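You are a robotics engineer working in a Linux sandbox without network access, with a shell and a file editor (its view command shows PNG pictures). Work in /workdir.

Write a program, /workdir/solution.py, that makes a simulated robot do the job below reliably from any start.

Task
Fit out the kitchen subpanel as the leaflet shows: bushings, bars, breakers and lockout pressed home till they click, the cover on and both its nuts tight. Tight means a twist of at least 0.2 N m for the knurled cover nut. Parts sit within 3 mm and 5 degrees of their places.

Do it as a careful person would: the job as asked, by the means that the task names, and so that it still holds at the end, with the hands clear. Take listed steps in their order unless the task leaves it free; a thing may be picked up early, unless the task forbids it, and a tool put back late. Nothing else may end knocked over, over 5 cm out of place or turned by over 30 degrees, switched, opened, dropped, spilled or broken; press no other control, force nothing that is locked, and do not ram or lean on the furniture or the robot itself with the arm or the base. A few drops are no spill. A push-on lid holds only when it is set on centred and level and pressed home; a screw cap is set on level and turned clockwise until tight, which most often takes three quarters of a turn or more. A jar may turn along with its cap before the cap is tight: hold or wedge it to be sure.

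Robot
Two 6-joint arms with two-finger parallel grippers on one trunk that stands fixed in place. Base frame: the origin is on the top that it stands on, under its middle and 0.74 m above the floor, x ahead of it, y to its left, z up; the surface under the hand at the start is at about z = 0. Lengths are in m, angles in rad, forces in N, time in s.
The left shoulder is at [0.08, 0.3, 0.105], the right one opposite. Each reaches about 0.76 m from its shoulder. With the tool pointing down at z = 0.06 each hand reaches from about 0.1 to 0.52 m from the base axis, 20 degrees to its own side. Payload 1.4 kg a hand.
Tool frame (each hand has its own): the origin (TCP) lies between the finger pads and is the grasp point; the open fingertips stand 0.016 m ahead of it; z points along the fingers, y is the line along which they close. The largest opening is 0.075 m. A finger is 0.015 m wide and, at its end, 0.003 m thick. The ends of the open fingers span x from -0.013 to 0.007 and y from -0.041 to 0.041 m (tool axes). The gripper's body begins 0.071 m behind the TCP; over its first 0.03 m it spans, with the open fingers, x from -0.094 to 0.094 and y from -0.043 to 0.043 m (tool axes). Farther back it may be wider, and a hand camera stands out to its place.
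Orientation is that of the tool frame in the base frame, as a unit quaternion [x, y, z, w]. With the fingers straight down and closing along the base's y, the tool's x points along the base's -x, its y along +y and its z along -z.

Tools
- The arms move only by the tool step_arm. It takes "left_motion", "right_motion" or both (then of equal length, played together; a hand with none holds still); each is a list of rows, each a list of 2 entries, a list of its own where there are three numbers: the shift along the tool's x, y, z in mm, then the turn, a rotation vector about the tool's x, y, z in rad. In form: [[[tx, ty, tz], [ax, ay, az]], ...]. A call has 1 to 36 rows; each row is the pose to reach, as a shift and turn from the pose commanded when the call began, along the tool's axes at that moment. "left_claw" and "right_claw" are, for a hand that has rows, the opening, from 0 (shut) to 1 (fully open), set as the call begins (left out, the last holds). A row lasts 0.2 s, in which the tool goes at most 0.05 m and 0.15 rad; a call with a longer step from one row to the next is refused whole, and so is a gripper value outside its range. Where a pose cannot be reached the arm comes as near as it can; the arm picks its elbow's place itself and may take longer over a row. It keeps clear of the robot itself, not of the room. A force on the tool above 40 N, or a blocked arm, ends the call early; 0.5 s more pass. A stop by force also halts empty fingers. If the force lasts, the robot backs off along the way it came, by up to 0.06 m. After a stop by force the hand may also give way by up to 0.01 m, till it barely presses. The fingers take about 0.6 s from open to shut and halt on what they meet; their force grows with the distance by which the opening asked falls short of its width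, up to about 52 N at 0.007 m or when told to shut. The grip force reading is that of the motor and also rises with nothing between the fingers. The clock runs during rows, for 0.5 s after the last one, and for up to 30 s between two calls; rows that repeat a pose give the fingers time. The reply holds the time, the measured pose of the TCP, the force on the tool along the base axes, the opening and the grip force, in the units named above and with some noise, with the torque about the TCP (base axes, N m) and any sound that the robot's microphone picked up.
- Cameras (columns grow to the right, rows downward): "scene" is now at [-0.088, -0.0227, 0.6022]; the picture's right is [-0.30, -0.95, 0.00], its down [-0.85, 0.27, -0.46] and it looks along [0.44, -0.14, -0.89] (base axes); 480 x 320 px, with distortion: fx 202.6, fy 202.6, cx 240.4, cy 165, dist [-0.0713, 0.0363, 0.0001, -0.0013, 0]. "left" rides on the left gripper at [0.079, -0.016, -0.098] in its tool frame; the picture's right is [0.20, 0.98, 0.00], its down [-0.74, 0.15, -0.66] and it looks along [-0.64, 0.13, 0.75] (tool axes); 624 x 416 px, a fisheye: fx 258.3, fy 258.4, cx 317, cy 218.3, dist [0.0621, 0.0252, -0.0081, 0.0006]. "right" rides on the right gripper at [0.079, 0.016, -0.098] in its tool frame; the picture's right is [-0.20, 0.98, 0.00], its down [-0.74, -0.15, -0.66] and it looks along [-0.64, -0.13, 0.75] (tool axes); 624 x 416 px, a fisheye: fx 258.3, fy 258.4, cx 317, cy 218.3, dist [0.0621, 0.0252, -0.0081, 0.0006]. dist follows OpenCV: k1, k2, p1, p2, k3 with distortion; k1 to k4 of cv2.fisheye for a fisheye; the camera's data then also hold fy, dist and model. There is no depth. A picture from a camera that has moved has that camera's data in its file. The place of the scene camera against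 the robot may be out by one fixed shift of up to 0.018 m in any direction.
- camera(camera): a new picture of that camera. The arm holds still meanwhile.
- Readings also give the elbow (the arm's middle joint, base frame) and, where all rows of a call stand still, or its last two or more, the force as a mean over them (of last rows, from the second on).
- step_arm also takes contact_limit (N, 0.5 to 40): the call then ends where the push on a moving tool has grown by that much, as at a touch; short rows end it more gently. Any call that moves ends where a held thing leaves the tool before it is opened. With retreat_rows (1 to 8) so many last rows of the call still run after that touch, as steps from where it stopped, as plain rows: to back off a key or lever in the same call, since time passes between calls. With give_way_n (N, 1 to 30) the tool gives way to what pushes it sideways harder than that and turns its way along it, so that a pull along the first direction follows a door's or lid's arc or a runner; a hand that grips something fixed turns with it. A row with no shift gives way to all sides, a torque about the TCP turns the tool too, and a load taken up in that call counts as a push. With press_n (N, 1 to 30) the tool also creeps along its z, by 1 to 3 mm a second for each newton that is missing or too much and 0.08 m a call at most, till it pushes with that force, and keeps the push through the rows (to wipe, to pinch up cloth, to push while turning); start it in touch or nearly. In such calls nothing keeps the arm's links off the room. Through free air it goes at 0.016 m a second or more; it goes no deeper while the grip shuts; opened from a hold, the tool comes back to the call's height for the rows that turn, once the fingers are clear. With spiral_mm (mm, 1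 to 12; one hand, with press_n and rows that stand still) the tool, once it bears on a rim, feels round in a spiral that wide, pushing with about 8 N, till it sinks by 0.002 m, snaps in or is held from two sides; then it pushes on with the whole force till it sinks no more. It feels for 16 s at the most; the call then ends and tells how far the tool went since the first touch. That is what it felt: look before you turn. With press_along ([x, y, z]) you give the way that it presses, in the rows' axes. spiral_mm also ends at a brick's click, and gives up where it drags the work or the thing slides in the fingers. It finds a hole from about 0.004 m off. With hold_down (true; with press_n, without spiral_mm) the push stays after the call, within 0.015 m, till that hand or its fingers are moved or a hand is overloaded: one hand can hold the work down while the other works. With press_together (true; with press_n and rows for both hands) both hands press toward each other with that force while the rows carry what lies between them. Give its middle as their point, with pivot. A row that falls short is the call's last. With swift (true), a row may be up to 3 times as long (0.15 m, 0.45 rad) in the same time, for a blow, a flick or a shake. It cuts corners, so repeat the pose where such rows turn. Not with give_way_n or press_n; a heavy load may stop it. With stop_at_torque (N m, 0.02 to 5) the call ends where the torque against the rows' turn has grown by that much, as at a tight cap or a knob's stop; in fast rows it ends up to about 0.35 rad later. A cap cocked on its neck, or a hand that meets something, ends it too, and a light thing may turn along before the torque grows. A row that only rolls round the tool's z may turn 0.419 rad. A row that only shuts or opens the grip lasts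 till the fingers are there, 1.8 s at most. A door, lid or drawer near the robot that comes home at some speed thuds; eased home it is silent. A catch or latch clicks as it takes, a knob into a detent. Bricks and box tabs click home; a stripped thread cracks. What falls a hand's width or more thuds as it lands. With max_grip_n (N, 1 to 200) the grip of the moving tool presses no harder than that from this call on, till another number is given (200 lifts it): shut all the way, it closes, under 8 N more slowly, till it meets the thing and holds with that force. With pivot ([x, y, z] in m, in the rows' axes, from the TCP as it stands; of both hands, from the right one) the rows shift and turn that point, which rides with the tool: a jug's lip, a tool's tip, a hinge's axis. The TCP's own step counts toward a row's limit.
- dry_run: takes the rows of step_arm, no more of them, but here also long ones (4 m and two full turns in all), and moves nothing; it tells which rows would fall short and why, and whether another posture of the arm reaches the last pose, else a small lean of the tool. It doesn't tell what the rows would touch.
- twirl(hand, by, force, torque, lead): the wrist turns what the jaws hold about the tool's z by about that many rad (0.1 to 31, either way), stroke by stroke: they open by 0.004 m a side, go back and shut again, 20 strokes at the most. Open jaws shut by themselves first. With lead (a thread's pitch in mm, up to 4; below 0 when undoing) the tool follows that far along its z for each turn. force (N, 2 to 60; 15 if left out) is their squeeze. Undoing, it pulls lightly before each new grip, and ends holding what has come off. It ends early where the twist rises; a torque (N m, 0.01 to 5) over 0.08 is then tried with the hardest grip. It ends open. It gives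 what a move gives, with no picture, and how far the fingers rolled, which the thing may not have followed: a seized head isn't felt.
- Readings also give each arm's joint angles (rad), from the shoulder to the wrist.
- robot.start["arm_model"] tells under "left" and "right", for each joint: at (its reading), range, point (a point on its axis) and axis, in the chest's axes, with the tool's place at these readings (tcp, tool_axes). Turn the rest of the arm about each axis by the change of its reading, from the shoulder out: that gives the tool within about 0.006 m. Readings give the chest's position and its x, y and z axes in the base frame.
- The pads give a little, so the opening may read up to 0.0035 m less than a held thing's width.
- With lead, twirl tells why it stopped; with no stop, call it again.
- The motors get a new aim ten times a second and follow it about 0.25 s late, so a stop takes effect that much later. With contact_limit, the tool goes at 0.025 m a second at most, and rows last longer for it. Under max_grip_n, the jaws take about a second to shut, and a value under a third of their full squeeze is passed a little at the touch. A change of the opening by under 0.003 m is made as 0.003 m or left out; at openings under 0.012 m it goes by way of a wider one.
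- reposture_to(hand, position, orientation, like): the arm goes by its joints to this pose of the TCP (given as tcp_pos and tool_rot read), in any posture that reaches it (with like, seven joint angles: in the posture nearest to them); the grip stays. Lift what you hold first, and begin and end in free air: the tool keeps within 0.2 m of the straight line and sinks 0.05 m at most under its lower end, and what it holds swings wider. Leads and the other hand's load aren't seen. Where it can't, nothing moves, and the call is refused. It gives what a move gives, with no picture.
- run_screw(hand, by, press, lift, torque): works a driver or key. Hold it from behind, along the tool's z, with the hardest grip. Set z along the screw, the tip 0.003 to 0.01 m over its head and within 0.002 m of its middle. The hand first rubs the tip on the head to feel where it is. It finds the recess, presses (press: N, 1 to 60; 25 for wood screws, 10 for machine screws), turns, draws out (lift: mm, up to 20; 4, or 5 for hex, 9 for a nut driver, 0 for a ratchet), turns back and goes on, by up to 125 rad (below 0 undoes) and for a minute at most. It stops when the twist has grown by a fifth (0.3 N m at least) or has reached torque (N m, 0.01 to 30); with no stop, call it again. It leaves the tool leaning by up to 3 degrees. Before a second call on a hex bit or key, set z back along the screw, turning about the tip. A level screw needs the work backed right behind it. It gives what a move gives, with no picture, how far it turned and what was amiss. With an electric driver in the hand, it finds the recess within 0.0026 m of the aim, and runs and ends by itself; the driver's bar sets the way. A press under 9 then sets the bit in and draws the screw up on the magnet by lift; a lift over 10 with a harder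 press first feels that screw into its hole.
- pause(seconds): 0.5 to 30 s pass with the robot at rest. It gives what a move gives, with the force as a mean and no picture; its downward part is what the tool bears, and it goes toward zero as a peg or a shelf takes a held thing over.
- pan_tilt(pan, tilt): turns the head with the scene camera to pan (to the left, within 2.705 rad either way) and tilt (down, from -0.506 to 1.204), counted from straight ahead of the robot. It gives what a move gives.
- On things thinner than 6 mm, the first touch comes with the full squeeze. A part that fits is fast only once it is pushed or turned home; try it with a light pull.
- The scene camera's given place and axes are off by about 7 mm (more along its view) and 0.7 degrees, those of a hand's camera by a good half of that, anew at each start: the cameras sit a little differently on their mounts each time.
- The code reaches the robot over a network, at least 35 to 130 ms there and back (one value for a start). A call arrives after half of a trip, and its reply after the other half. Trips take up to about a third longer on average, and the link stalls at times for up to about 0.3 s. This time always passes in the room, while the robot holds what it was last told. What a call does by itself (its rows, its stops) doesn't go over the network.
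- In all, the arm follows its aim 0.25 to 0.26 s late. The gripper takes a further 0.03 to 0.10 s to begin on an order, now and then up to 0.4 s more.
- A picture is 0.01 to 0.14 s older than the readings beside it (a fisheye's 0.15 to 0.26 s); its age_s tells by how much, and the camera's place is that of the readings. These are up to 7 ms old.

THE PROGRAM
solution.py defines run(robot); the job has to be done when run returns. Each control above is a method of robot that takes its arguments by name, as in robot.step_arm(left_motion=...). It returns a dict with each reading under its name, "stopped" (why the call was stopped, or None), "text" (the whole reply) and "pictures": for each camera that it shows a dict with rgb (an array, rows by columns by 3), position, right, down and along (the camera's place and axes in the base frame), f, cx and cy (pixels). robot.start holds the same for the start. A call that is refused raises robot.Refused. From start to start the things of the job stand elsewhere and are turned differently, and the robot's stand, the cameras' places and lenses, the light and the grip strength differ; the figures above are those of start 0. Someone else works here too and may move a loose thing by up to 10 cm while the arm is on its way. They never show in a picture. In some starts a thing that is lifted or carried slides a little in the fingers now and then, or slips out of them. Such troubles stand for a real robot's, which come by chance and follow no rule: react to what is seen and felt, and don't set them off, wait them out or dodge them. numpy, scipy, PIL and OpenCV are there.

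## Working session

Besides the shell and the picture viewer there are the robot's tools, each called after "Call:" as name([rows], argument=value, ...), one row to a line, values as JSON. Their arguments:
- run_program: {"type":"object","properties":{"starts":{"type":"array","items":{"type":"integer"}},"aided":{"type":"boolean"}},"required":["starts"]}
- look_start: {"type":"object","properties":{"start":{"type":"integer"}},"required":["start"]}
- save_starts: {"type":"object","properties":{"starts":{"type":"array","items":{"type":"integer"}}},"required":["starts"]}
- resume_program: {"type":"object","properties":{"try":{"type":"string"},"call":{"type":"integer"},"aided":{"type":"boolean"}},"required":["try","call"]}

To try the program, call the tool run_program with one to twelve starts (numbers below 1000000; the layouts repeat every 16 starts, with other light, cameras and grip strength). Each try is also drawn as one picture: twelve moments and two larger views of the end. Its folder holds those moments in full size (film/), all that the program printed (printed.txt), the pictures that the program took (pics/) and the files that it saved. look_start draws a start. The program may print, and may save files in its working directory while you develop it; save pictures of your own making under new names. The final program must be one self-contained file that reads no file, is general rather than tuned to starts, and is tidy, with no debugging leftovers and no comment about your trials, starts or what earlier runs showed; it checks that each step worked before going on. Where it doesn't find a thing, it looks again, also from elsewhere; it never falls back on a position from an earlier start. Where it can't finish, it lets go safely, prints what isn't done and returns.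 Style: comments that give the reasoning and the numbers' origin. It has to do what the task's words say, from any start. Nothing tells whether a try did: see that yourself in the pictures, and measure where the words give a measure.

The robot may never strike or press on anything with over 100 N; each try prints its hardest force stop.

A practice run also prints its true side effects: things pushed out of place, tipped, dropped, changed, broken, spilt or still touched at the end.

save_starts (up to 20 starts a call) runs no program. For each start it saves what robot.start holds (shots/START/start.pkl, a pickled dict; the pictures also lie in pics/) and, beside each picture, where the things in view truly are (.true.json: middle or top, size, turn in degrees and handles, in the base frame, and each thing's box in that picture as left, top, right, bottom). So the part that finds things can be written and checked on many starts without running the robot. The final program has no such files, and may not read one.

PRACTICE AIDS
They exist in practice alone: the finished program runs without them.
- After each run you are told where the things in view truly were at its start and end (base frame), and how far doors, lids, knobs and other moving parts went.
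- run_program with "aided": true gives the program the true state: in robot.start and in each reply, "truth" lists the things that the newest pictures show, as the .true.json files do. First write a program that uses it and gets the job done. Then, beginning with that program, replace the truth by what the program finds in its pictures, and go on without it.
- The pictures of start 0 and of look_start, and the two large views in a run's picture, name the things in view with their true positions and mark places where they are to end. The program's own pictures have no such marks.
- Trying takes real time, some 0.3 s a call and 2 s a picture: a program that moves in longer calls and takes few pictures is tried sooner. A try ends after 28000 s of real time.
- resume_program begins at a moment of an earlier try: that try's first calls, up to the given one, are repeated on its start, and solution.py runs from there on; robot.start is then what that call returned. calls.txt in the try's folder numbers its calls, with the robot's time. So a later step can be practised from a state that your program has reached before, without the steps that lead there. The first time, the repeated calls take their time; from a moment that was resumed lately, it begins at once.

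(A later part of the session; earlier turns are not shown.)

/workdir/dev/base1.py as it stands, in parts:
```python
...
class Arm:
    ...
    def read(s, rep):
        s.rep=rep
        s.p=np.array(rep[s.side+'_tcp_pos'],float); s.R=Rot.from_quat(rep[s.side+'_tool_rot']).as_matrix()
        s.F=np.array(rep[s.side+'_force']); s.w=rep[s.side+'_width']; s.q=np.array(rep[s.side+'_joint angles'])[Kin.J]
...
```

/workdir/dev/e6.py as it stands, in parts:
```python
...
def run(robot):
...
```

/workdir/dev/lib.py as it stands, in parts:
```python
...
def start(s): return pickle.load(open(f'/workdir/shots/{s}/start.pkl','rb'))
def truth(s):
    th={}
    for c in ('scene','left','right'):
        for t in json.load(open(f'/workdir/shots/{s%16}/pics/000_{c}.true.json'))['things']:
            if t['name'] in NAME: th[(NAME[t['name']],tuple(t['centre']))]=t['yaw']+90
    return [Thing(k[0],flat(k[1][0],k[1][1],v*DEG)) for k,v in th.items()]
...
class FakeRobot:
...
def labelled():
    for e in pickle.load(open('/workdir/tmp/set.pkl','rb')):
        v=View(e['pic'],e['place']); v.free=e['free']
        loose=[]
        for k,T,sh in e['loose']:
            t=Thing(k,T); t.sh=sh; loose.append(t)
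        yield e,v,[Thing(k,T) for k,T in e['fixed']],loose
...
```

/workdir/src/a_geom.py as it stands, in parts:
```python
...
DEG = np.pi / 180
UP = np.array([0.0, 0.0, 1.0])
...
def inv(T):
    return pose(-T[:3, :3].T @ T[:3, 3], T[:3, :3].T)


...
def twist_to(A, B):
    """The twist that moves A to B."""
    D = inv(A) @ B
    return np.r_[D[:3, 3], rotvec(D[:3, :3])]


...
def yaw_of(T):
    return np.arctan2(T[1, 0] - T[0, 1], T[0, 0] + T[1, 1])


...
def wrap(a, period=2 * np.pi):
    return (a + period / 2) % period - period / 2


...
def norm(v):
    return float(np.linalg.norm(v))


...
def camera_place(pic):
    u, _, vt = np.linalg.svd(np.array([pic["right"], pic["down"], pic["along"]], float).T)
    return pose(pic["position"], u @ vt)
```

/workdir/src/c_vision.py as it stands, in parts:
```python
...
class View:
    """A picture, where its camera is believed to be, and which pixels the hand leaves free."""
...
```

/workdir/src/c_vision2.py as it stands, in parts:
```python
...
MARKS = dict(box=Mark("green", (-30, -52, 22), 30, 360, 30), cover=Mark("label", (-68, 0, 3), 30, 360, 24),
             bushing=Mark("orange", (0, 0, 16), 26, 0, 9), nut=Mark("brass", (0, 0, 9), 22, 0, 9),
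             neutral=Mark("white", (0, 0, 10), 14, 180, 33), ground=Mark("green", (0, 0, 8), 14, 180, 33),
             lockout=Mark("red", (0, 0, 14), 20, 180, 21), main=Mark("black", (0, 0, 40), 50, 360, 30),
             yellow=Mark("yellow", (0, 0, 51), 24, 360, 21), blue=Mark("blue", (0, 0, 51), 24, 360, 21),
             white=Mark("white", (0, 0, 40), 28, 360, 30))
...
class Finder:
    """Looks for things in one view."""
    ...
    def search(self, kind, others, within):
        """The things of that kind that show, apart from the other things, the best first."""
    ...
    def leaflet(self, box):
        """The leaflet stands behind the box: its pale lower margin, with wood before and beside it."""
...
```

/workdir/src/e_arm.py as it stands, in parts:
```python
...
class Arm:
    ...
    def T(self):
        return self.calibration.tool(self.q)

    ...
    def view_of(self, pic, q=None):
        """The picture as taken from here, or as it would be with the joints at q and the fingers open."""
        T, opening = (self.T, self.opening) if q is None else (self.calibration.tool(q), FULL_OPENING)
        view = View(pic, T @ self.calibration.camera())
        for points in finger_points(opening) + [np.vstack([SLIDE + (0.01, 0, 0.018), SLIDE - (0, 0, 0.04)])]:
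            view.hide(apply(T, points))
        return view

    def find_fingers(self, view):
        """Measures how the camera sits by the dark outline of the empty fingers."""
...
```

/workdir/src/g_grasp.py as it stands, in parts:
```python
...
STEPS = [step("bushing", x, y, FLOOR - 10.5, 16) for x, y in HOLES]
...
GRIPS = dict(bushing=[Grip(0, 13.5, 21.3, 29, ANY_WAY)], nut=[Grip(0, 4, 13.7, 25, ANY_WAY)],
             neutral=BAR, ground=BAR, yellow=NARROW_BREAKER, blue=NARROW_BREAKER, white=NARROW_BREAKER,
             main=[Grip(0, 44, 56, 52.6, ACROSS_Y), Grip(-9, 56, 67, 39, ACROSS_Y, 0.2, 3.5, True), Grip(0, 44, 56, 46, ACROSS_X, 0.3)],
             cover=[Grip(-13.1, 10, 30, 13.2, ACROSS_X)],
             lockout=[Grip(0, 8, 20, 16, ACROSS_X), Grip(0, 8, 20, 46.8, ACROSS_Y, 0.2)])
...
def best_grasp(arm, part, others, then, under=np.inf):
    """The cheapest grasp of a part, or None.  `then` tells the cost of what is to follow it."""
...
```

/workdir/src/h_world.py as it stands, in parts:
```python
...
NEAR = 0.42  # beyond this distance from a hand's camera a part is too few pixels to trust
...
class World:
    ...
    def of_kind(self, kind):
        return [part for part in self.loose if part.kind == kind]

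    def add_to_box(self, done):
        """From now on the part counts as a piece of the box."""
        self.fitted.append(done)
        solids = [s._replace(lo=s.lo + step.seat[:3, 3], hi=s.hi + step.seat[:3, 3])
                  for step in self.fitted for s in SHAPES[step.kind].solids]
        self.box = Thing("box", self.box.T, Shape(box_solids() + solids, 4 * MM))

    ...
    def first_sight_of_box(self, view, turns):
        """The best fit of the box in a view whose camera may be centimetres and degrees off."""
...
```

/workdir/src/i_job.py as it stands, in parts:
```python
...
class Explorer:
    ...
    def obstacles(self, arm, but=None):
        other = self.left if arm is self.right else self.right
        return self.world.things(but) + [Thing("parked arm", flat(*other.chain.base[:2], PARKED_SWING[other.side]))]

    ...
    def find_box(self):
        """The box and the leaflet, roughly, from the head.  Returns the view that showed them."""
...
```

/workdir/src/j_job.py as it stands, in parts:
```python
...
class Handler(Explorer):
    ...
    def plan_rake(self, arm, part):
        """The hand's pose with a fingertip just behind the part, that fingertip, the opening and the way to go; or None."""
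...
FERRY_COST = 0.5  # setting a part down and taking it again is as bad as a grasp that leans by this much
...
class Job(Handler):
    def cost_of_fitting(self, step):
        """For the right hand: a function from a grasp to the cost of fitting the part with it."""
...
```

```bash
cd /workdir && sed -n 200,480p src/j_job.py
```

```text
        others, out = self.obstacles(arm, part), np.r_[outward(arm, part.middle), 0]
        body = np.c_[apply(part.T, part.shape.points), np.zeros(len(part.shape.points))]
        for length, turn in itertools.product((0.06, 0.04), (0, 0.3, -0.3, 0.6, -0.6)):
            back = rot(UP * turn) @ out
            way = -length * back
            if min(clearance(body + np.r_[way * f, 0], others) for f in (0.25, 0.5, 0.75, 1)) < 5 * MM \
                    or not any(best_grasp(hand, part.at(shifted(part.T, way)), self.obstacles(hand, part), lambda _: 0.0) for hand in self.arms):
                continue
            behind = part.middle + back * (((body[:, :3] - part.middle) @ back).max() + 5 * MM)
            behind[2] = body[:, 2].max() - 4 * MM
            for (lean, opening), side in itertools.product(RAKES, (1, -1)):
                R = hand_down(math.atan2(back[1], back[0]) + side * np.pi / 2, lean * back[:2])
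                tip = np.array([0, -np.sign(R[2, 1]) * (opening / 2 + FINGER[0, 4]), TIP])
                T = pose(behind - R @ tip, R)
                if all(awkwardness(arm, shifted(T, way * f), opening, others, 10 * MM) < np.inf for f in (0, 0.5, 1)) \
                        and above(arm, T, CARRY, tip) is not None:
                    return T, tip, opening, way
        return None

    def rake(self, arm, part):
        """Draws a low part that no grip reaches nearer, under a fingertip that bears lightly on its far edge."""
        dev_tag("rake")  #DEV
        self.last_seen = part.middle
        for height in (CARRY, 25 * MM, None):
            plan = self.plan_rake(arm, part)
            if plan is None or part not in self.world.loose:
                raise Trouble(f"the {part.kind} can't be drawn nearer")
            T, tip, opening, way = plan
            dev_print("  rake", arm.side, part.T[:3, 3], arm.solve(T).round(2), opening, way)  #DEV
            if height:
                self.go(arm, above(arm, T, height, tip), opening)
                self.world.update(arm.look())
        arm.line(raised(T, 9 * MM), opening)
        arm.settle(raised(T, 9 * MM), tip)
        arm.press(3, arm.still(1.6))
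        dev_print("  rake on", ((apply(arm.T, tip) - apply(T, tip)) * 1000).round(1), arm.force)  #DEV
        arm.look()  #DEV
        start = arm.calibration.tool(arm.chain.solve(arm.aim) - arm.bias)
        arm.press(3, arm.rows_to(shifted(start, way), 0.12))
        dev_print("  raked", ((apply(arm.T, tip) - apply(T, tip)) * 1000).round(1), arm.force)  #DEV
        arm.look()  #DEV
        part.T = shifted(part.T, way)
        self.back_off(arm, opening)
        self.world.update(arm.look())


# ----------------------------------------------------------------------------
# Doing the job.
# ----------------------------------------------------------------------------

FERRY_COST = 0.5  # setting a part down and taking it again is as bad as a grasp that leans by this much
STROKE = 225 * DEG  # as far as the wrist rolls, and five of the eight flats as which a nut's knurl grips
THREAD = 6 * MM     # a nut that is set on its stud stands this far above the cover; a turn takes it down 1 mm


class Job(Handler):
    def cost_of_fitting(self, step):
        """For the right hand: a function from a grasp to the cost of fitting the part with it."""
        known, places = {}, same_places(step.kind, self.world.box.T @ step.seat)

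        def cost(grasp):
            hold = grasp.hold if MARKS[step.kind].period else flat(0, 0, -facing(grasp.hold)) @ grasp.hold
            key = (grasp.grip, tuple(hold.round(4).ravel()))
            if key not in known:
                too_slanted = step.kind == "nut" and hold[2, 2] > -0.999  # it is turned about the tool's z
                known[key] = np.inf if too_slanted else best_place(
                    self.right, step.kind, hold, grasp.grip, places, self.obstacles(self.right), step.stops[-1])[0]
            return known[key]
        return cost

    def fetch(self, step):
        """Gets a part for this step into the right hand, by way of a nearer spot if need be."""
        world, then = self.world, self.cost_of_fitting(step)
        ways = [(self.right, then), (self.right, lambda grasp: FERRY_COST + 0.3), (self.left, lambda grasp: FERRY_COST + 0.3)]
        for _ in range(4):
            if not world.of_kind(step.kind):
                self.seek(step.kind)
            plans = [(grasp.cost, part, arm, after) for part in world.of_kind(step.kind) for arm, after in ways
                     if (grasp := best_grasp(arm, part, self.obstacles(arm, part), after))]
            if plans:
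                _, part, arm, after = min(plans, key=lambda plan: plan[0])
                self.pick(arm, part, after)
                if after is not then:
                    self.pick(self.right, self.set_down(arm, then), then)
                return
            rakes = [(norm(part.middle - arm.chain.base), arm, part) for part in world.of_kind(step.kind)
                     for arm in self.arms if part.kind in LOW_PARTS and self.plan_rake(arm, part)]
            if not rakes:
                break
            self.rake(*min(rakes, key=lambda plan: plan[0])[1:])
        world.loose = [part for part in world.loose if part.kind != step.kind]  # they may have been seen wrongly
        raise Trouble(f"no {step.kind} is within reach")

    def align(self, step):
        """Brings the held part to just above its seat.  One picture shows both it and the box, so
        what is left of the calibration's error drops out.  Returns where the seat seems to be."""
        arm, world = self.right, self.world
        dev_tag("align")  #DEV
        places = same_places(step.kind, world.box.T @ step.seat)
        cost, seat = best_place(arm, step.kind, inv(arm.held.T), arm.grasp.grip, places, self.obstacles(arm), step.stops[-1], 0.3)
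        if cost == np.inf:
            raise Trouble(f"the {step.kind} can't be fitted as it is held")
        in_box, height = inv(world.box.T) @ seat, step.stops[0]
        self.go(arm, above(arm, seat @ inv(arm.held.T), height, arm.held.T[:3, 3]))
        for stop in step.stops:
            if stop != height:
                arm.free_move(climb(arm, seat @ inv(arm.held.T), height, stop, arm.held.T[:3, 3], 0.3))
                height = stop
            for _ in range(3):
                view = arm.look()
                self.see_held(arm, view)
                box = world.see_box(arm, view, [arm.held.at(arm.T @ arm.held.T)])
                if box is None:
                    raise Trouble("the box isn't seen")
                seat, foot = box @ in_box, arm.held.T[:3, 3]
                off = twist_to(raised(seat, stop), arm.T @ arm.held.T)
                dev_print("  align", step.kind, round(stop / MM), (off * TW).round(1))  #DEV
                goal = above(arm, seat @ inv(arm.held.T), stop, foot)
                if goal is None:
                    raise Trouble(f"the {step.kind}'s seat is out of reach as it is held")
                arm.settle(arm.calibration.tool(goal), foot, 0.5 * MM)
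                if norm(off[:2]) < (2.5 if stop == step.stops[-1] else 5) * MM:
                    break
        return seat

    def lower_into(self, step, seat):
        """Lowers the part till it bears on something; on a rim, it feels round for the way in.
        Every rim is 7.5 mm or more above the seat, or 5 mm above the start of a nut's thread."""
        arm, down = self.right, -seat[:3, 2]
        dev_tag("press")  #DEV

        def inside():
            off = twist_to(seat, arm.T @ arm.held.T)
            dev_print("  lowered", (off * TW).round(1), arm.force)  #DEV
            return arm.snapped or off[2] < (THREAD + 3 * MM if step.kind == "nut" else 5.5 * MM)

        arm.press(5, arm.still(2.6), down)
        if not inside():
            arm.look()  #DEV
            dev_print("  spiral")  #DEV
            arm.press(10, arm.still(1.0), down, spiral_mm=4.5)
            arm.relax(down)
            if not inside():
                raise Trouble(f"the {step.kind} doesn't go in")

    def press_till_it_snaps(self, seat):
        """Pushes ever harder.  The controller's push ends at 30 N and a catch may need 45 N, so the
        last of it comes from aiming deeper, which the robot's own force stop bounds."""
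        arm, down = self.right, -seat[:3, 2]
        for force in (14, 21, 30):
            if not arm.snapped:
                arm.press(force, arm.still(1.4), down)
                dev_print("  press", force, ((arm.T[:3, 3] - seat[:3, 3]) * 1000).round(1), arm.force, round(arm.opening / MM, 1))  #DEV
        for _ in range(3):
            if arm.snapped or arm.nudge(2 * MM * down):
                break
            dev_print("  nudge", ((arm.T[:3, 3] - seat[:3, 3]) * 1000).round(1), arm.force)  #DEV

    def press_from_above(self, step, seat):
        """With the fingertips on its top the part is free to find its own way down."""
        arm, grip = self.right, PRESSES[step.kind]
        dev_tag("press top")  #DEV
        options = [(lean + awkwardness(arm, T, opening_for(grip, 0), self.obstacles(arm), 12 * MM), T) for yaw in grip.yaws
                   for lean in (0, 0.15, 0.3) for T in [seat @ grasp_of(grip, yaw * DEG, lean, 0).hold]]
        cost, T = min(options, key=lambda option: option[0])
        if cost == np.inf:
            raise Trouble(f"the fingers don't get at the {step.kind}'s top")
        self.go(arm, above(arm, T, 25 * MM), opening_for(grip, 0))
        arm.free_move(climb(arm, T, 25 * MM, 9 * MM, pace=0.3), rest=0)
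        arm.settle(raised(T, 9 * MM), TIPS)
        arm.press(5, arm.still(2.0))
        dev_print("  on top", (arm.T[:3, 3] - T[:3, 3]).round(4) * 1000, arm.force)  #DEV
        self.press_till_it_snaps(seat)
        arm.relax(-UP)
        self.back_off(arm, arm.opening)

    def tighten(self, seat):
        """Turns the nut clockwise, stroke by stroke, till it twice running resists with 0.33 N m: well over
        the 0.2 N m asked.  Under a 40 N grip the fingers would ride over the knurl at 0.7 N m."""
        arm = self.right
        dev_tag("tighten")  #DEV
        foot, opening = arm.held.T[:3, 3], opening_for(arm.grasp.grip, 7)
        first = arm.T
        axis = flat(*apply(first, foot)[:2])
        middle = facing(first) - arm.q[5]  # the way the hand faces in the middle of its roll
        # After the first stroke the fingertips stay 5.5 mm above the cover, and the nut sinks between them.
        later = seat[2, 3] + 5.5 * MM - tips_height(first, opening)

        def at(turn, rise):
            return raised(axis @ flat(0, 0, middle + turn - facing(first)) @ inv(axis) @ first, rise)

        def rows(a, b, rises, step):
            n = 2 + int(abs(b - a) / step)
            return [arm.solve(at(*pair)) for pair in np.linspace((a, rises[0]), (b, rises[1]), n)[1:]] + [arm.solve(at(b, rises[1]))]

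        arm.bias, rises, stops = np.zeros(6), (-1 * MM, -2 * MM), 0
        for _ in range(18):  # the thread's six turns take ten strokes
            began = wrap(facing(arm.T) - middle)
            stopped = arm.play(rows(began, -STROKE / 2, rises, 0.06 if stops else 0.135), stop_at_torque=0.33)
            ended = wrap(facing(arm.T) - middle)
            dev_print("  stroke", round(began, 2), round(ended, 2), (apply(inv(seat) @ arm.T, foot) * 1000).round(1), arm.force, arm.reply["right_torque"], round(arm.opening / MM, 1))  #DEV
            if stopped and "torque" not in stopped:
                break
            stops = stops + 1 if stopped else 0
            if stops > 1 and began - ended < 0.7:
                return True
            if not stopped or ended < 0.8 - STROKE / 2:
                rises = (later + 0.6 * MM, later - 0.6 * MM)
                arm.grip(opening, 0.6)
                arm.play(rows(ended, STROKE / 2, (rises[1], rises[0]), 0.35), swift=True)
                arm.settle(at(STROKE / 2, rises[0]), foot, 1.5 * MM)
                arm.grip(0.0, 1.0, max_grip_n=40)
                if not holds(arm, arm.grasp.grip):
                    break
        return False

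    def see_seated(self, step):
        """The part as it is seen at its seat, or None; and where the seat seems to be."""
        dev_tag("check")  #DEV
        arm, world = self.right, self.world
        seat = world.box.T @ step.seat
        for turn in (None, 0, 60, -60):
            if turn is not None:
                goal = vantage(arm, seat[:3, 3], yaw_of(seat) + turn * DEG, 0.2, self.obstacles(arm) + [Thing(step.kind, seat)])
                if goal is None:
                    continue
                self.go(arm, goal)
            view = arm.look()
            box = world.see_box(arm, view, [Thing(step.kind, world.box.T @ step.seat)])
            if box is not None:
                seat = box @ step.seat
                fit = view.fit(Thing(step.kind, seat), [world.box.at(box)], spread_of(3, 4, 2, 3), (8, 5, 3, 2))
                dev_print("  check", round(fit.share, 2), fit.count, (twist_to(seat, fit.T) * TW).round(1))  #DEV
                if fit.share > 0.5 and fit.count >= FEW:
                    return Thing(step.kind, fit.T), seat
        return None, seat

    def fit_part(self, step):
        arm, world = self.right, self.world
        if not arm.held:
            self.fetch(step)
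        arm.snapped, seat = False, self.align(step)
        dev_checkpoint("aligned")  #DEV
        self.lower_into(step, seat)
        if step.kind == "nut":
            fast = self.tighten(seat)
        else:
            if step.kind in PRESSES:
                self.press_till_it_snaps(seat)
            arm.relax(-seat[:3, 2])
        self.back_off(arm, opening_for(arm.grasp.grip, RELEASE))
        part, seat = self.see_seated(step)
        if step.kind in PRESSES and part and not arm.snapped:
            self.press_from_above(step, seat)
            part, seat = self.see_seated(step)
        off = twist_to(seat, part.T) if part else np.full(6, np.inf)
        in_place = norm(off[:2]) < 3.5 * MM and off[2] < 6 * MM and norm(off[3:5]) < 5 * DEG
        if not (arm.snapped if step.kind in PRESSES else in_place and (step.kind != "nut" or fast)):
            if part:
                world.loose.append(part)
            self.last_seen = seat[:3, 3]
            raise Trouble(f"the {step.kind} isn't home")
        dev_print("  DONE", step.kind, "in place", int(in_place))  #DEV
        world.add_to_box(step)
        arm.calibration.refit(world.box.T)

    def recover(self, step, keep):
        """After a trouble: gets the hand up, and empty unless it may keep the part for another try."""
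        arm = self.out
        dev_tag("recover")  #DEV
        arm.look()  #DEV
        if arm.held and not holds(arm, arm.grasp.grip):
            self.last_seen, arm.held = arm.T[:3, 3], None
        if not arm.held:
            self.back_off(arm, max(arm.opening, 20 * MM) + 4 * MM)
            self.world.update(arm.look())
            return
        foot = arm.held.T[:3, 3]
        arm.free_move(climb(arm, arm.T, 0, max(10 * MM, CARRY - apply(arm.T, foot)[2]), foot))
        if not keep or arm is not self.right:
            self.set_down(arm, self.cost_of_fitting(step))
```

```bash
cd /workdir && cat dev/e6.py dev/devlog.py dev/lib.py dev/build.sh dev/sum.sh dev/t7.py dev/t8.py dev/t9.py dev/t12.py
```

```text
import traceback
RESUME=None
def run(robot):
    if RESUME: job=dev_restore(robot,*RESUME)
    else: job=Job(Counting(robot)); _JOB[0]=job; job.dev_things=lambda: job.world.things()
    try:
        if not RESUME: job.get_ready()
        for k,stp in enumerate(STEPS):
            if any(stp is d for d in job.world.fitted): continue
            dev_print('=====',k,stp.kind,'cpu',round(_time.process_time())); dev_checkpoint()
            for attempt in range(5):
                try: job.fit_part(stp); break
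                except Trouble as t:
                    dev_print('TROUBLE',t)
                    try: job.recover(stp,attempt%2==0 and attempt<4)
                    except Trouble as t:
                        dev_print('TROUBLE IN RECOVERY',t)
            else:
                dev_print('GAVE UP',stp.kind)
                if job.out.held: return
        job.go(job.out,job.parked(job.out))
        dev_print('FINISHED',len(job.world.fitted))
    except Exception: dev_print(traceback.format_exc())
    finally: dev_save(job.robot.start)
import pickle as _pk, time as _time, os as _os
np.set_printoptions(suppress=True,linewidth=190,precision=3)
TW=np.array([1000]*3+[1/DEG]*3)
_LOG=[];_MOV=[];_N=[0];_TAG=['']; _JOB=[None]
def dev_tag(t): _TAG[0]=t
def dev_picture(arm,pic,view):
    j=_JOB[0]
    _LOG.append(dict(name=_TAG[0],pic=pic,side=arm.side,q=arm.q.copy(),w=arm.opening,cal=arm.calibration.values.copy(),place=view.place.copy(),T=arm.T,time=arm.reply.get('time'),held=arm.held and (arm.held.kind,arm.held.T.copy()),
        things=[(t.kind,t.T.copy()) for t in j.dev_things()] if j else []))
def dev_move(arm,args):
    r=arm.reply
    extra=[l for l in r['text'].split('\n') if l and not any(l.startswith(x) for x in ('left_','right_','time','chest','head','left joints allow','right joints allow'))]
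    _MOV.append(dict(tag=_TAG[0],side=arm.side,aim=arm.aim.copy(),q=arm.q.copy(),T=arm.T,bias=arm.bias.copy(),args={k:(len(v) if 'motion' in k else v) for k,v in args.items()},rep={k:v for k,v in r.items() if k not in('pictures','text')},extra=extra))
    if extra or r['stopped']: dev_print('  note',arm.side,r['stopped'],extra)
def dev_print(*a):
    with open('dev.txt','a') as f: print(f"[{_MOV[-1]['rep']['time'] if _MOV else 0:.0f}s p{len(_LOG)} m{len(_MOV)}]",*a,file=f)
def dev_save(start=None):
    _pk.dump(_LOG,open('log.pkl','wb')); _pk.dump(_MOV,open('mov.pkl','wb'))
    if start is not None: _pk.dump(start,open('start.pkl','wb'))
def dev_candidate(*a): pass
class Counting:
    """robot proxy that counts calls like calls.txt does"""
    def __init__(self,robot,start=None,n=0): self._r=robot; self.start=start or robot.start; self.Refused=robot.Refused; self.n=n; self.truth=None
    def __getattr__(self,name):
        f=getattr(self._r,name)
        def call(**k):
            self.n+=1; r=f(**k)
            if r.get('truth') is not None: self.truth=r['truth']
            return r
        return call
def dev_state(job):
    def arm(a): return dict(values=a.calibration.values,sightings=a.calibration.sightings,fingers=a.calibration.fingers,aim=a.aim,bias=a.bias,reply={k:v for k,v in a.reply.items() if k!='pictures'},
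        held=a.held and (a.held.kind,a.held.T),grasp=a.grasp and (tuple(a.grasp.grip),)+tuple(a.grasp[1:]),as_gripped=a.as_gripped,guessed=a.aim_guessed)
    w=job.world
    return dict(arms={a.side:arm(a) for a in job.arms},box=w.box.T,leaflet=w.leaflet.T,fitted=[k for k,s in enumerate(STEPS) if any(s is d for d in w.fitted)],loose=[(p.kind,p.T,p.facing) for p in w.loose],out=job.out.side)
def dev_checkpoint(name=''):
    job=_JOB[0]; dev_print('  ckpt',job.robot.n,name); _pk.dump(dev_state(job),open(f'ckpt_{job.robot.n}.pkl','wb'))
def dev_restore(robot,run,call):
    d=f'/workdir/runs/{run}/'; s=_pk.load(open(d+f'ckpt_{call}.pkl','rb'))
    job=Job(Counting(robot,_pk.load(open(d+'start.pkl','rb')),call)); _JOB[0]=job; job.dev_things=lambda: job.world.things()
    for a in job.arms:
        e=s['arms'][a.side]; c=a.calibration; c.values,c.sightings,c.fingers=e['values'],e['sightings'],e['fingers']
        a.take({**e['reply'],'text':''}); a.aim,a.bias,a.as_gripped,a.aim_guessed=e['aim'],e['bias'],e['as_gripped'],e['guessed']
        a.held=e['held'] and Thing(*e['held']); a.grasp=e['grasp'] and Grasp(Grip(*e['grasp'][0]),*e['grasp'][1:])
    w=job.world; w.box=Thing('box',s['box']); w.leaflet=Thing('leaflet',s['leaflet'])
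    for k in s['fitted']: w.add_to_box(STEPS[k])
    for k,T,f in s['loose']:
        t=Thing(k,T); t.facing=f; w.loose.append(t)
    job.out=job.right if s['out']=='right' else job.left
    return job
def dev_truth(word):
    t=_JOB[0].robot.truth
    t=t.get('things',t) if isinstance(t,dict) else t or []
    return [{k:v for k,v in e.items() if k not in('box','name','size')} for e in t if word in e.get('name','')]
import os,sys,pickle,json,glob,time
os.environ['OMP_NUM_THREADS']='1'; os.environ['OPENBLAS_NUM_THREADS']='1'
for _f in sorted(glob.glob('/workdir/src/*.py')): exec(compile(open(_f).read(),_f,'exec'))
np.set_printoptions(suppress=True,linewidth=190,precision=3)
TW=np.array([1000]*3+[1/DEG]*3)
NAME={'subpanel cover':'cover','cable bushing':'bushing','white neutral bar':'neutral','green ground bar':'ground','wide main breaker':'main','yellow topped breaker':'yellow','blue topped breaker':'blue','white topped breaker':'white','knurled cover nut':'nut'}
def start(s): return pickle.load(open(f'/workdir/shots/{s}/start.pkl','rb'))
def truth(s):
    th={}
    for c in ('scene','left','right'):
        for t in json.load(open(f'/workdir/shots/{s%16}/pics/000_{c}.true.json'))['things']:
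            if t['name'] in NAME: th[(NAME[t['name']],tuple(t['centre']))]=t['yaw']+90
    return [Thing(k[0],flat(k[1][0],k[1][1],v*DEG)) for k,v in th.items()]
def draw(view,things,sc=2,gamma=0.75,pts=()):
    im=cv2.resize(view.rgb[...,::-1],None,fx=sc,fy=sc,interpolation=cv2.INTER_CUBIC); im=np.clip((np.maximum(im,0)/255.)**gamma*270,0,255).astype(np.uint8)
    for t in things:
        P=view.outline(t,[o for o in things if o is not t])[0]
        for u in view.pixel(apply(t.T,P)): cv2.circle(im,tuple(((u+0.5)*sc-0.5).round().astype(int)),1 if sc>3 else 0,(255,0,255),-1)
    for u in pts: cv2.circle(im,tuple(((u+0.5)*sc-0.5).round().astype(int)),1 if sc>3 else 0,(0,255,255),-1)
    return np.ascontiguousarray(im[::-1,::-1] if view.lens.fisheye else im)
def tile(ims,cols,out='/workdir/tmp/a.png',names=None):
    ims=[np.ascontiguousarray(i) for i in ims]
    for i,n in zip(ims,names or []): cv2.putText(i,str(n),(4,14),0,0.5,(0,255,255),1)
    h=max(i.shape[0] for i in ims); w=max(i.shape[1] for i in ims)
    ims=[cv2.copyMakeBorder(i,0,h-i.shape[0],0,w-i.shape[1],0) for i in ims]
    while len(ims)%cols: ims.append(np.zeros_like(ims[0]))
    cv2.imwrite(out,np.vstack([np.hstack(ims[i:i+cols]) for i in range(0,len(ims),cols)]))
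class FakeRobot:
    def __init__(self,st): self.start=st
def dev_picture(*a): pass
def dev_print(*a): print(*a)
def dev_tag(*a): pass
def dev_checkpoint(*a): pass
def dev_move(*a): pass
def load(run):
    d=glob.glob(f'/workdir/runs/{run}')[0]
    return pickle.load(open(d+'/log.pkl','rb')),pickle.load(open(d+'/mov.pkl','rb')),pickle.load(open(d+'/start.pkl','rb'))
def view_from(arms,e,cal=None):
    a=arms[e['side']]; a.q=e['q']; a.opening=e['w']; a.calibration.values=e['cal'] if cal is None else cal
    return a.view_of(e['pic'])
def labelled():
    for e in pickle.load(open('/workdir/tmp/set.pkl','rb')):
        v=View(e['pic'],e['place']); v.free=e['free']
        loose=[]
        for k,T,sh in e['loose']:
            t=Thing(k,T); t.sh=sh; loose.append(t)
        yield e,v,[Thing(k,T) for k,T in e['fixed']],loose
def dev_candidate(*a): pass
def world_of(run,i):
    """the World at picture i: fitted steps are read from dev.txt"""
    import re
    log,mov,st=load(run); arms={k:Arm(FakeRobot(st),k) for k in ('left','right')}; return log,arms,fitted_at(run)
def fitted_at(run):
    import re
    out=[]; k=None
    for l in open(glob.glob(f'/workdir/runs/{run}')[0]+'/dev.txt'):
        if '=====' in l: k=int(l.split('=====')[1].split()[0])
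        if 'DONE' in l: out.append((int(re.search(r' p(\d+)',l).group(1)),k))
    return out
def box_at(log,arms,fitted,i):
    w=World(list(arms.values())); w.box=Thing('box',log[i]['things'][0][1])
    for p,k in fitted:
        if p<=i: w.add_to_box(STEPS[k])
    return w
def residual_picture(v,t,others,sc=3,gamma=0.6,reach=3):
    im=draw(v,[],sc,gamma)[::-1,::-1].copy(); P,N,step,w=v.outline(t,others); uv=v.pixel(apply(t.T,P)); off,cl=v.find_edges(uv,N,step,reach)
    for u,n,o,c in zip(uv,N,off,cl):
        p=tuple(((u+0.5)*sc-0.5).round().astype(int)); good=c>0.25 and abs(o)<0.9
        cv2.circle(im,p,1 if sc<5 else 2,(0,255,0) if good else (255,0,255) if c>0.25 else (0,0,255),-1)
        if c>0.25 and not good: cv2.line(im,p,tuple(((u+o*n+0.5)*sc-0.5).round().astype(int)),(255,255,0),1)
    return im[::-1,::-1].copy()
_BOXES={}
def box_shape(fitted):
    key=tuple(fitted)
    if key not in _BOXES:
        w=World([]); w.box=Thing('box',np.eye(4))
        for k in fitted: w.add_to_box(STEPS[k])
        _BOXES[key]=w.box.shape
    return _BOXES[key]
def set2():
    for e in pickle.load(open('/workdir/tmp/set2.pkl','rb')):
        v=View(e['pic'],e['place']); v.free=e['free']
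        yield e,v,Thing('box',e['box'],box_shape(e['fitted'])),[Thing(*t) for t in e['things']],[Thing(*t) for t in e['held']]
#!/bin/bash
# build.sh [extra files...] : development build
cd /workdir; cat src/*.py dev/devlog.py "$@" > solution.py; python -m py_compile solution.py
#!/bin/bash
# sum.sh run... : the noteworthy lines
for r in "$@"; do echo "## $r"; grep -E "TROUBLE|SLID|note|spiral|twirl|Trace|Error|nudge|on top|set down|down \[|DONE|=====|LOST|drag" /workdir/runs/$r/dev.txt | grep -v "heard: snap'\]$" | sed -e 's/; the commanded pose is now the measured one//g' | awk '/=====/{h=$5" "$6; next} /DONE/{if($NF==1||$6=="cover"){printf "."; next}} {if(h){printf "\n<%s>\n",h; h=""} print substr($0,1,170)}'; echo; done
exec(open('/workdir/dev/lib.py').read())
from collections import defaultdict
good=defaultdict(list); bad=defaultdict(list); miss=[]; wrong=[]
def dev_candidate(F,kind,mark,fit,match,tried):
    near=min([t for t in loose if t.kind==kind],key=lambda t:norm(t.T[:2,3]-fit.T[:2,3]),default=None)
    ok=kind=='lockout' or (norm(near.T[:2,3]-fit.T[:2,3])<(0.008 if near.sh[0]>0.5 else 0.04) and abs(wrap(yaw_of(fit.T)-yaw_of(near.T),(MARKS[kind].period or 1e-3)*DEG))<0.1)
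    (good if ok else bad)[kind].append((round(float(mark),2),round(fit.share,2),round(float(match),2),fit.count,e['s'],e['i']))
t0=time.time();n=0
for e,v,fixed,loose in labelled():
    F=Finder(v); found=[]; n+=1
    for kind in ('yellow','blue','bushing','lockout','ground','cover','white','main','neutral','nut'): found+=F.search(kind,fixed+found)
    for t in loose:
        if t.sh[1]>60 and norm(t.T[:3,3]-v.place[:3,3])<0.4 and not any(f.kind==t.kind and norm(f.T[:2,3]-t.T[:2,3])<0.02 for f in found): miss.append((e['s'],e['i'],t.kind,round(t.sh[0],2),t.sh[1]))
    for f in found:
        if f.kind!='lockout' and not any(f.kind==t.kind and norm(f.T[:2,3]-t.T[:2,3])<(0.008 if t.sh[0]>0.5 else 0.04) and abs(wrap(yaw_of(f.T)-yaw_of(t.T),(MARKS[f.kind].period or 1e-3)*DEG))<0.1 for t in loose): wrong.append((e['s'],e['i'],f.kind))
for k in good: print(k,len(good[k]),'worst good',sorted(good[k])[:3],'\n     best bad',sorted(bad[k])[::-1][:3])
print('miss',miss); print('wrong',wrong); print((time.time()-t0)/n)
exec(open('/workdir/dev/lib.py').read())
want=[tuple(map(int,a.split(','))) for a in sys.argv[1:]]; ims=[]
for e,v,fixed,loose in labelled():
    if (e['s'],e['i']) not in want: continue
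    F=Finder(v); found=[]
    for kind in ('yellow','blue','bushing','lockout','ground','cover','white','main','neutral','nut'): found+=F.search(kind,fixed+found)
    im=draw(v,found+fixed[1:2],1.5)
    for f in found:
        u=(np.array([623,415])-v.pixel(f.middle))*1.5; cv2.putText(im,f.kind,tuple(u.astype(int)),0,0.45,(255,255,0),1)
    ims.append(im)
tile(ims,2,names=want)
exec(open('/workdir/dev/lib.py').read())
import functools
for s in range(16):
    st=start(s); arms={k:Arm(FakeRobot(st),k) for k in ('left','right')}; R=arms['right']
    p=st['pictures']['scene']; v=View(p,camera_place(p)); F=Finder(v)
    sc,T=max((c for patch in F.patches('box',[],3) for c in F.poses_at('box',patch,[],np.arange(-36,37,6)*DEG)),key=lambda c:c[0])
    T=v.fit(Thing('box',T),[],spread_of(15,2,0.7,5),(4,3,2,2)).T; box=Thing('box',flat(*T[:2,3],yaw_of(T)))
    leaf=Thing('leaflet',F.leaflet(box)[1]); fixed=[box,leaf,Thing('mast',np.eye(4))]+[Thing('pedestal',pose(a.chain.base)) for a in arms.values()]
    loose=truth(s); out=[]; t0=time.time()
    for stp in STEPS[:-1]:
        c=[]
        memo={}
        def then(g):
            key=(g.hold.round(5).tobytes() if MARKS[stp.kind].period else round(g.cost,3)*np.sign(g.hold[2,0]))
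            if key not in memo: memo[key]=best_place(R,stp.kind,g.hold,g.grip,same_places(stp.kind,box.T@stp.seat),fixed,stp.stops[-1])[0]
            return memo[key] if stp.kind!='nut' or g.cost==0 else np.inf
        parts=[t for t in loose if t.kind==stp.kind]
        if not parts: out.append('?'); continue
        for part in parts:
            g=best_grasp(R,part,fixed+[t for t in loose if t is not part],then)
            if g: c.append((g.cost,g,part))
        if c:
            _,g,part=min(c,key=lambda a:a[0]); out.append(f"{stp.kind[:3]}{GRIPS[stp.kind].index(g.grip)}:{tilt_of(g.hold@np.diag([1,-1,-1,1])):.1f}/{norm(twist_to(g.hold,g.reach)[3:]):.1f}".replace('0.0/0.0','').replace('0.','.'))
        else:
            part=parts[0]; gs=[best_grasp(a,part,fixed+[t for t in loose if t is not part]) for a in arms.values()]
            out.append(f"[{stp.kind[:3]} "+' '.join(f"{tilt_of(g.hold@np.diag([1,-1,-1,1])):.1f}/{norm(twist_to(g.hold,g.reach)[3:]):.1f}".replace('0.','.') if g else '-' for g in gs)+(f" r={min(norm((part.T[:3,3]-a.chain.base)) for a in arms.values()):.3f}" if not any(gs) else '')+']')
        loose.remove(part); fixed.append(Thing(stp.kind,box.T@stp.seat))
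    print(s,' '.join(out),round(time.time()-t0))
exec(open('/workdir/dev/lib.py').read())
ims=[]
for run,i in [a.split(':') for a in sys.argv[1:]]:
    i=int(i); log,arms,fitted=world_of(run,i); e=log[i]; v=view_from(arms,e); a=arms[e['side']]; w=box_at(log,arms,fitted,i)
    held=[Thing(e['held'][0],a.T@e['held'][1])] if e['held'] else []
    f=v.fit(w.box,held,spread_of(6,6,1.5,1.5),(8,5,3,2,2)); print(f.share,f.count,twist_to(w.box.T,f.T)*TW)
    ims.append(residual_picture(v,w.box.at(f.T),held)[200:,150:1750])
tile(ims,1)
```

```bash
cd /workdir && cat > dev/t7.py <<'EOF'
exec(open('/workdir/dev/lib.py').read())
miss=[]; wrong=[]
t0=time.time();n=0;tot=0
for e,v,fixed,loose in labelled():
    F=Finder(v); found=[]; n+=1
    for kind in ('yellow','blue','bushing','lockout','ground','cover','white','main','neutral','nut'): found+=F.search(kind,fixed+found,NEAR)
    for t in loose:
        if t.sh[1]>60 and norm(t.T[:3,3]-v.place[:3,3])<0.4:
            tot+=1
            if not any(f.kind==t.kind and norm(f.T[:2,3]-t.T[:2,3])<0.02 for f in found): miss.append((e['s'],e['i'],t.kind,round(t.sh[0],2),t.sh[1]))
    for f in found:
        if f.kind!='lockout' and not any(f.kind==t.kind and norm(f.T[:2,3]-t.T[:2,3])<(0.008 if t.sh[0]>0.5 else 0.04) and abs(wrap(yaw_of(f.T)-yaw_of(t.T),(MARKS[f.kind].period or 1e-3)*DEG))<0.1 for t in loose): wrong.append((e['s'],e['i'],f.kind))
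print(n,tot,'miss',miss); print('wrong',wrong); print((time.time()-t0)/n)
EOF
cat > dev/t20.py <<'EOF'
exec(open('/workdir/dev/lib.py').read())
for s in range(16):
    st=start(s); job=Job(FakeRobot(st)); t0=time.time()
    p=st['pictures']['scene']; v=View(p,camera_place(p))
    fit=job.world.first_sight_of_box(v,np.arange(-42,43,6)*DEG)
    if not fit: print(s,'NONE'); continue
    job.find_box(); w=job.world
    print(s,round(fit.share,2),fit.count,w.box.T[:2,3],round(yaw_of(w.box.T)/DEG),(inv(w.box.T)@w.leaflet.T)[:2,3],round((yaw_of(w.leaflet.T)-yaw_of(w.box.T))/DEG),[round(a.find_fingers(a.view_of(st['pictures'][a.side]))[1].share,2) for a in job.arms],round(time.time()-t0,1))
EOF
(python dev/t7.py > tmp/t7.out 2>&1 &) ; python dev/t20.py; sleep 45; cat tmp/t7.out
```

```text
0 0.7 784 [ 0.334 -0.142] 0 [ 0.17  -0.056] 0 [0.77, 0.98] 2.3
1 0.88 815 [ 0.338 -0.201] 0 [ 0.18  -0.086] -2 [0.79, 0.97] 2.1
2 0.91 816 [ 0.338 -0.2  ] 0 [ 0.215 -0.05 ] 2 [0.78, 0.99] 2.1
3 0.75 802 [ 0.318 -0.179] 1 [ 0.215 -0.068] 5 [0.88, 0.91] 2.0
4 0.86 807 [ 0.335 -0.211] 0 [ 0.205 -0.128] -5 [0.81, 0.93] 2.4
5 0.9 809 [ 0.321 -0.212] 1 [ 0.21  -0.044] -7 [0.81, 0.95] 2.2
6 0.55 830 [ 0.3   -0.289] 1 [ 0.185 -0.074] -2 [0.87, 0.92] 2.0
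7 0.85 828 [ 0.315 -0.186] 1 [ 0.22  -0.098] -2 [0.81, 0.92] 1.9
8 0.84 810 [ 0.337 -0.209] 1 [ 0.24  -0.032] -2 [0.67, 0.98] 1.9
9 0.87 818 [ 0.316 -0.199] 0 [ 0.215 -0.098] -7 [0.82, 0.98] 2.0
10 0.92 821 [ 0.276 -0.154] 0 [ 0.22  -0.014] -5 [0.76, 0.98] 2.3
11 0.73 837 [ 0.329 -0.163] 0 [ 0.18  -0.134] -2 [0.82, 0.98] 2.1
12 0.89 815 [ 0.324 -0.213] 0 [ 0.195 -0.08 ] 2 [0.84, 0.96] 2.3
13 0.84 808 [ 0.337 -0.205] 1 [ 0.2   -0.056] -7 [0.78, 0.95] 3.1
14 0.9 824 [ 0.333 -0.182] 0 [ 0.21  -0.044] 2 [0.86, 0.97] 2.5
15 0.8 813 [ 0.314 -0.199] 0 [ 0.195 -0.08 ] 10 [0.75, 0.98] 2.7
```

```bash
cd /workdir && sleep 20; cat tmp/t7.out; cat > dev/t9.py <<'EOF'
exec(open('/workdir/dev/lib.py').read())
for s in [int(a) for a in sys.argv[1:]] or range(16):
    st=start(s); job=Job(FakeRobot(st)); job.find_box(); w=job.world; w.loose=truth(s); out=[]; t0=time.time()
    for stp in STEPS[:-1]:
        then=job.cost_of_fitting(stp)
        ways = [(job.right, then), (job.right, lambda grasp: FERRY_COST + 0.3), (job.left, lambda grasp: FERRY_COST + 0.3)]
        parts=w.of_kind(stp.kind)
        if not parts: out.append('?'+stp.kind); w.add_to_box(stp); continue
        plans = [(grasp.cost, part, k, grasp) for part in parts for k,(arm, after) in enumerate(ways) if (grasp := best_grasp(arm, part, job.obstacles(arm, part), after))]
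        if plans:
            c,part,k,g=min(plans,key=lambda p:p[0])
            out.append(f"{stp.kind[:3]}{['',':R',':L'][k]}{GRIPS[stp.kind].index(g.grip) or ''}:{np.arccos(-g.hold[2,2]):.1f}/{norm(twist_to(g.hold,g.reach)[3:]):.1f}".replace(':0.0/0.0','').replace('0.','.'))
        else:
            part=parts[0]; t1=time.time(); r=[(a.side,job.plan_rake(a,part)) for a in job.arms]
            out.append(f"[{stp.kind} {part.T[:2,3]} r={min(norm((part.T[:3,3]-a.chain.base)) for a in job.arms):.3f} rake {[(s_,p[2],round(np.arccos(-p[0][2,2]),1),p[3][:2]) for s_,p in r if p]} {time.time()-t1:.0f}s]")
        w.loose.remove(part); w.add_to_box(stp)
    print(s,' '.join(out),round(time.time()-t0),flush=True)
EOF
(python dev/t9.py 0 1 2 3 4 5 6 7 > tmp/t9a.out 2>&1 &); python dev/t9.py 8 9 10 11 12 13 14 15 > tmp/t9b.out 2>&1; sleep 10; cat tmp/t9a.out tmp/t9b.out; cat tmp/t7.out
```

```text
32 174 miss [(3, 4, 'yellow', 0.94, 77), (3, 5, 'main', 0.94, 144), (3, 7, 'blue', 0.97, 63), (3, 8, 'yellow', 0.97, 64), (6, 4, 'cover', 0.98, 153), (6, 8, 'blue', 0.87, 107), (6, 16, 'cover', 0.15, 540), (7, 15, 'cover', 1.0, 268), (7, 15, 'neutral', 0.75, 166), (12, 8, 'yellow', 0.63, 120), (12, 13, 'ground', 0.77, 93), (12, 14, 'ground', 0.89, 70), (12, 15, 'cover', 1.0, 282), (12, 15, 'neutral', 0.83, 163), (12, 16, 'ground', 0.92, 118)]
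wrong [(6, 4, 'main'), (6, 5, 'yellow'), (6, 13, 'nut'), (6, 13, 'nut'), (6, 14, 'nut'), (6, 14, 'nut'), (6, 15, 'ground'), (6, 15, 'nut'), (6, 16, 'neutral'), (7, 13, 'nut'), (7, 13, 'nut'), (7, 14, 'nut'), (7, 15, 'nut'), (7, 16, 'cover'), (7, 16, 'neutral'), (12, 4, 'main'), (12, 7, 'white'), (12, 14, 'nut'), (12, 16, 'neutral')]
2.5711769685149193
0 bus bus bus bus:.2/.0 neu:.2/.1 gro:L:.2/.1 mai yel blu whi:.2/.0 yel yel:.1/.0 blu cov:.3/.0 nut:L:.7/.0 nut:L:.7/.0 10
1 bus bus bus bus:.2/.0 neu:.6/.1 gro:L:.2/.0 mai yel blu whi:.2/.0 yel yel blu cov:.3/.0 nut:L:.4/.0 nut:L:.6/.0 10
2 bus bus bus bus:.2/.0 neu:.6/.0 gro:.6/.0 mai yel blu whi:.2/.0 yel yel:.2/.0 blu cov:.3/.0 nut:R:.2/.0 nut:L:.4/.0 12
3 bus bus bus bus:.2/.0 neu:.1/.0 gro:L mai yel blu whi:.2/.0 yel yel:.1/.0 blu cov:.2/.0 nut:L:.4/.0 [nut [0.649 0.005] r=0.659 rake [('left', 0.075, np.float64(1.1), array([-0.043,  0.042]))] 1s] 11
4 bus bus bus [bushing [ 0.264 -0.354] r=0.211 rake [] 0s] neu:.6/.1 gro:L:.0/.1 mai yel blu whi:.1/.0 yel yel blu cov:.4/.0 nut:L:.6/.0 [nut [0.675 0.028] r=0.673 rake [('right', 0.05, np.float64(1.0), array([-0.053, -0.028])), ('left', 0.0, np.float64(0.8), array([-0.055,  0.024]))] 0s] 12
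5 bus bus bus bus:.2/.0 neu:.0/.3 gro:L:.2/.0 mai yel blu whi:.5/.0 yel yel:.1/.0 blu cov:.3/.0 nut:L [nut [0.664 0.026] r=0.663 rake [('left', 0.0, np.float64(0.8), array([-0.055,  0.025]))] 1s] 11
6 bus bus bus bus:.2/.0 neu:.0/.2 gro:.3/.0 mai yel blu whi:.6/.0 yel:.1/.0 yel:.2/.0 blu cov nut nut:R:.6/.0 10
7 bus bus bus bus:.2/.0 neu:.3/.0 gro:L:.3/.0 mai yel blu whi:.3/.0 yel yel:.1/.0 blu cov:.3/.0 nut:L:.5/.0 nut:L:.7/.0 12
8 bus bus bus bus:.3/.0 neu:.7/.0 gro:.7/.0 mai yel blu whi:.2/.0 yel:.1/.0 yel:.3/.0 blu cov:.3/.0 nut nut:L:.5/.0 12
9 bus bus bus bus:.1/.0 neu gro:L:.2/.0 mai yel blu whi:.1/.0 yel yel blu cov:.3/.0 nut:L:.5/.0 nut:L:.6/.0 13
10 bus bus bus bus:.2/.0 neu:L gro:L mai yel blu whi:.1/.0 yel yel blu cov:.4/.0 nut nut:L 13
11 bus bus bus bus:.2/.0 neu:.2/.0 gro:L mai yel blu whi:.1/.0 yel yel blu cov:.4/.0 nut:L:.4/.0 nut:L:.8/.0 10
12 bus bus bus bus:.5/.0 neu:.3/.0 gro:L mai yel blu whi:.5/.0 yel yel blu cov:.2/.0 nut [nut [0.677 0.02 ] r=0.678 rake [('right', 0.075, np.float64(1.1), array([-0.06 ,  0.007])), ('left', 0.0, np.float64(0.8), array([-0.055,  0.025]))] 0s] 13
13 bus bus bus bus:.2/.0 neu:.0/.3 gro:L mai yel blu whi:.5/.0 yel yel:.2/.0 blu cov:.2/.0 nut:L nut:L:.7/.0 10
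14 bus bus bus bus:.2/.0 neu:.6/.0 gro:L mai yel blu whi:.2/.0 yel yel blu cov:.4/.0 nut:L:.4/.0 [nut [0.619 0.015] r=0.627 rake [('right', 0.075, np.float64(1.1), array([-0.06 ,  0.005])), ('left', 0.0, np.float64(0.6), array([-0.053,  0.027]))] 0s] 10
15 bus bus bus bus:.2/.0 neu:.5/.0 gro:L mai yel blu whi:.4/.0 yel yel:.1/.0 blu cov:.3/.0 nut:L:.6/.0 nut:R:.2/.0 12
32 174 miss [(3, 4, 'yellow', 0.94, 77), (3, 5, 'main', 0.94, 144), (3, 7, 'blue', 0.97, 63), (3, 8, 'yellow', 0.97, 64), (6, 4, 'cover', 0.98, 153), (6, 8, 'blue', 0.87, 107), (6, 16, 'cover', 0.15, 540), (7, 15, 'cover', 1.0, 268), (7, 15, 'neutral', 0.75, 166), (12, 8, 'yellow', 0.63, 120), (12, 13, 'ground', 0.77, 93), (12, 14, 'ground', 0.89, 70), (12, 15, 'cover', 1.0, 282), (12, 15, 'neutral', 0.83, 163), (12, 16, 'ground', 0.92, 118)]
wrong [(6, 4, 'main'), (6, 5, 'yellow'), (6, 13, 'nut'), (6, 13, 'nut'), (6, 14, 'nut'), (6, 14, 'nut'), (6, 15, 'ground'), (6, 15, 'nut'), (6, 16, 'neutral'), (7, 13, 'nut'), (7, 13, 'nut'), (7, 14, 'nut'), (7, 15, 'nut'), (7, 16, 'cover'), (7, 16, 'neutral'), (12, 4, 'main'), (12, 7, 'white'), (12, 14, 'nut'), (12, 16, 'neutral')]
2.5711769685149193
```

```bash
cd /workdir && cat > dev/sum.sh <<'EOF'
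#!/bin/bash
# sum.sh run... : the noteworthy lines
for r in "$@"; do for d in /workdir/runs/$r*; do echo "## $(basename $d)"; grep -E "TROUBLE|SLID|note|spiral|Trace|Error|nudge|on top|set down|DONE|=====|UNSEEN|GAVE UP|FINISHED|rake" $d/dev.txt | grep -vE "heard: snap'\]$|contact|torque" | sed -e 's/; the commanded pose is now the measured one//g' | awk '/=====/{h=$5" "$6; next} /DONE/{if($NF==1){printf "."; next}} {if(h){printf "\n<%s>\n",h; h=""} print substr($0,1,150)}'; echo; done; done
EOF
dev/build.sh dev/e6.py
```

```text
(no output)
```

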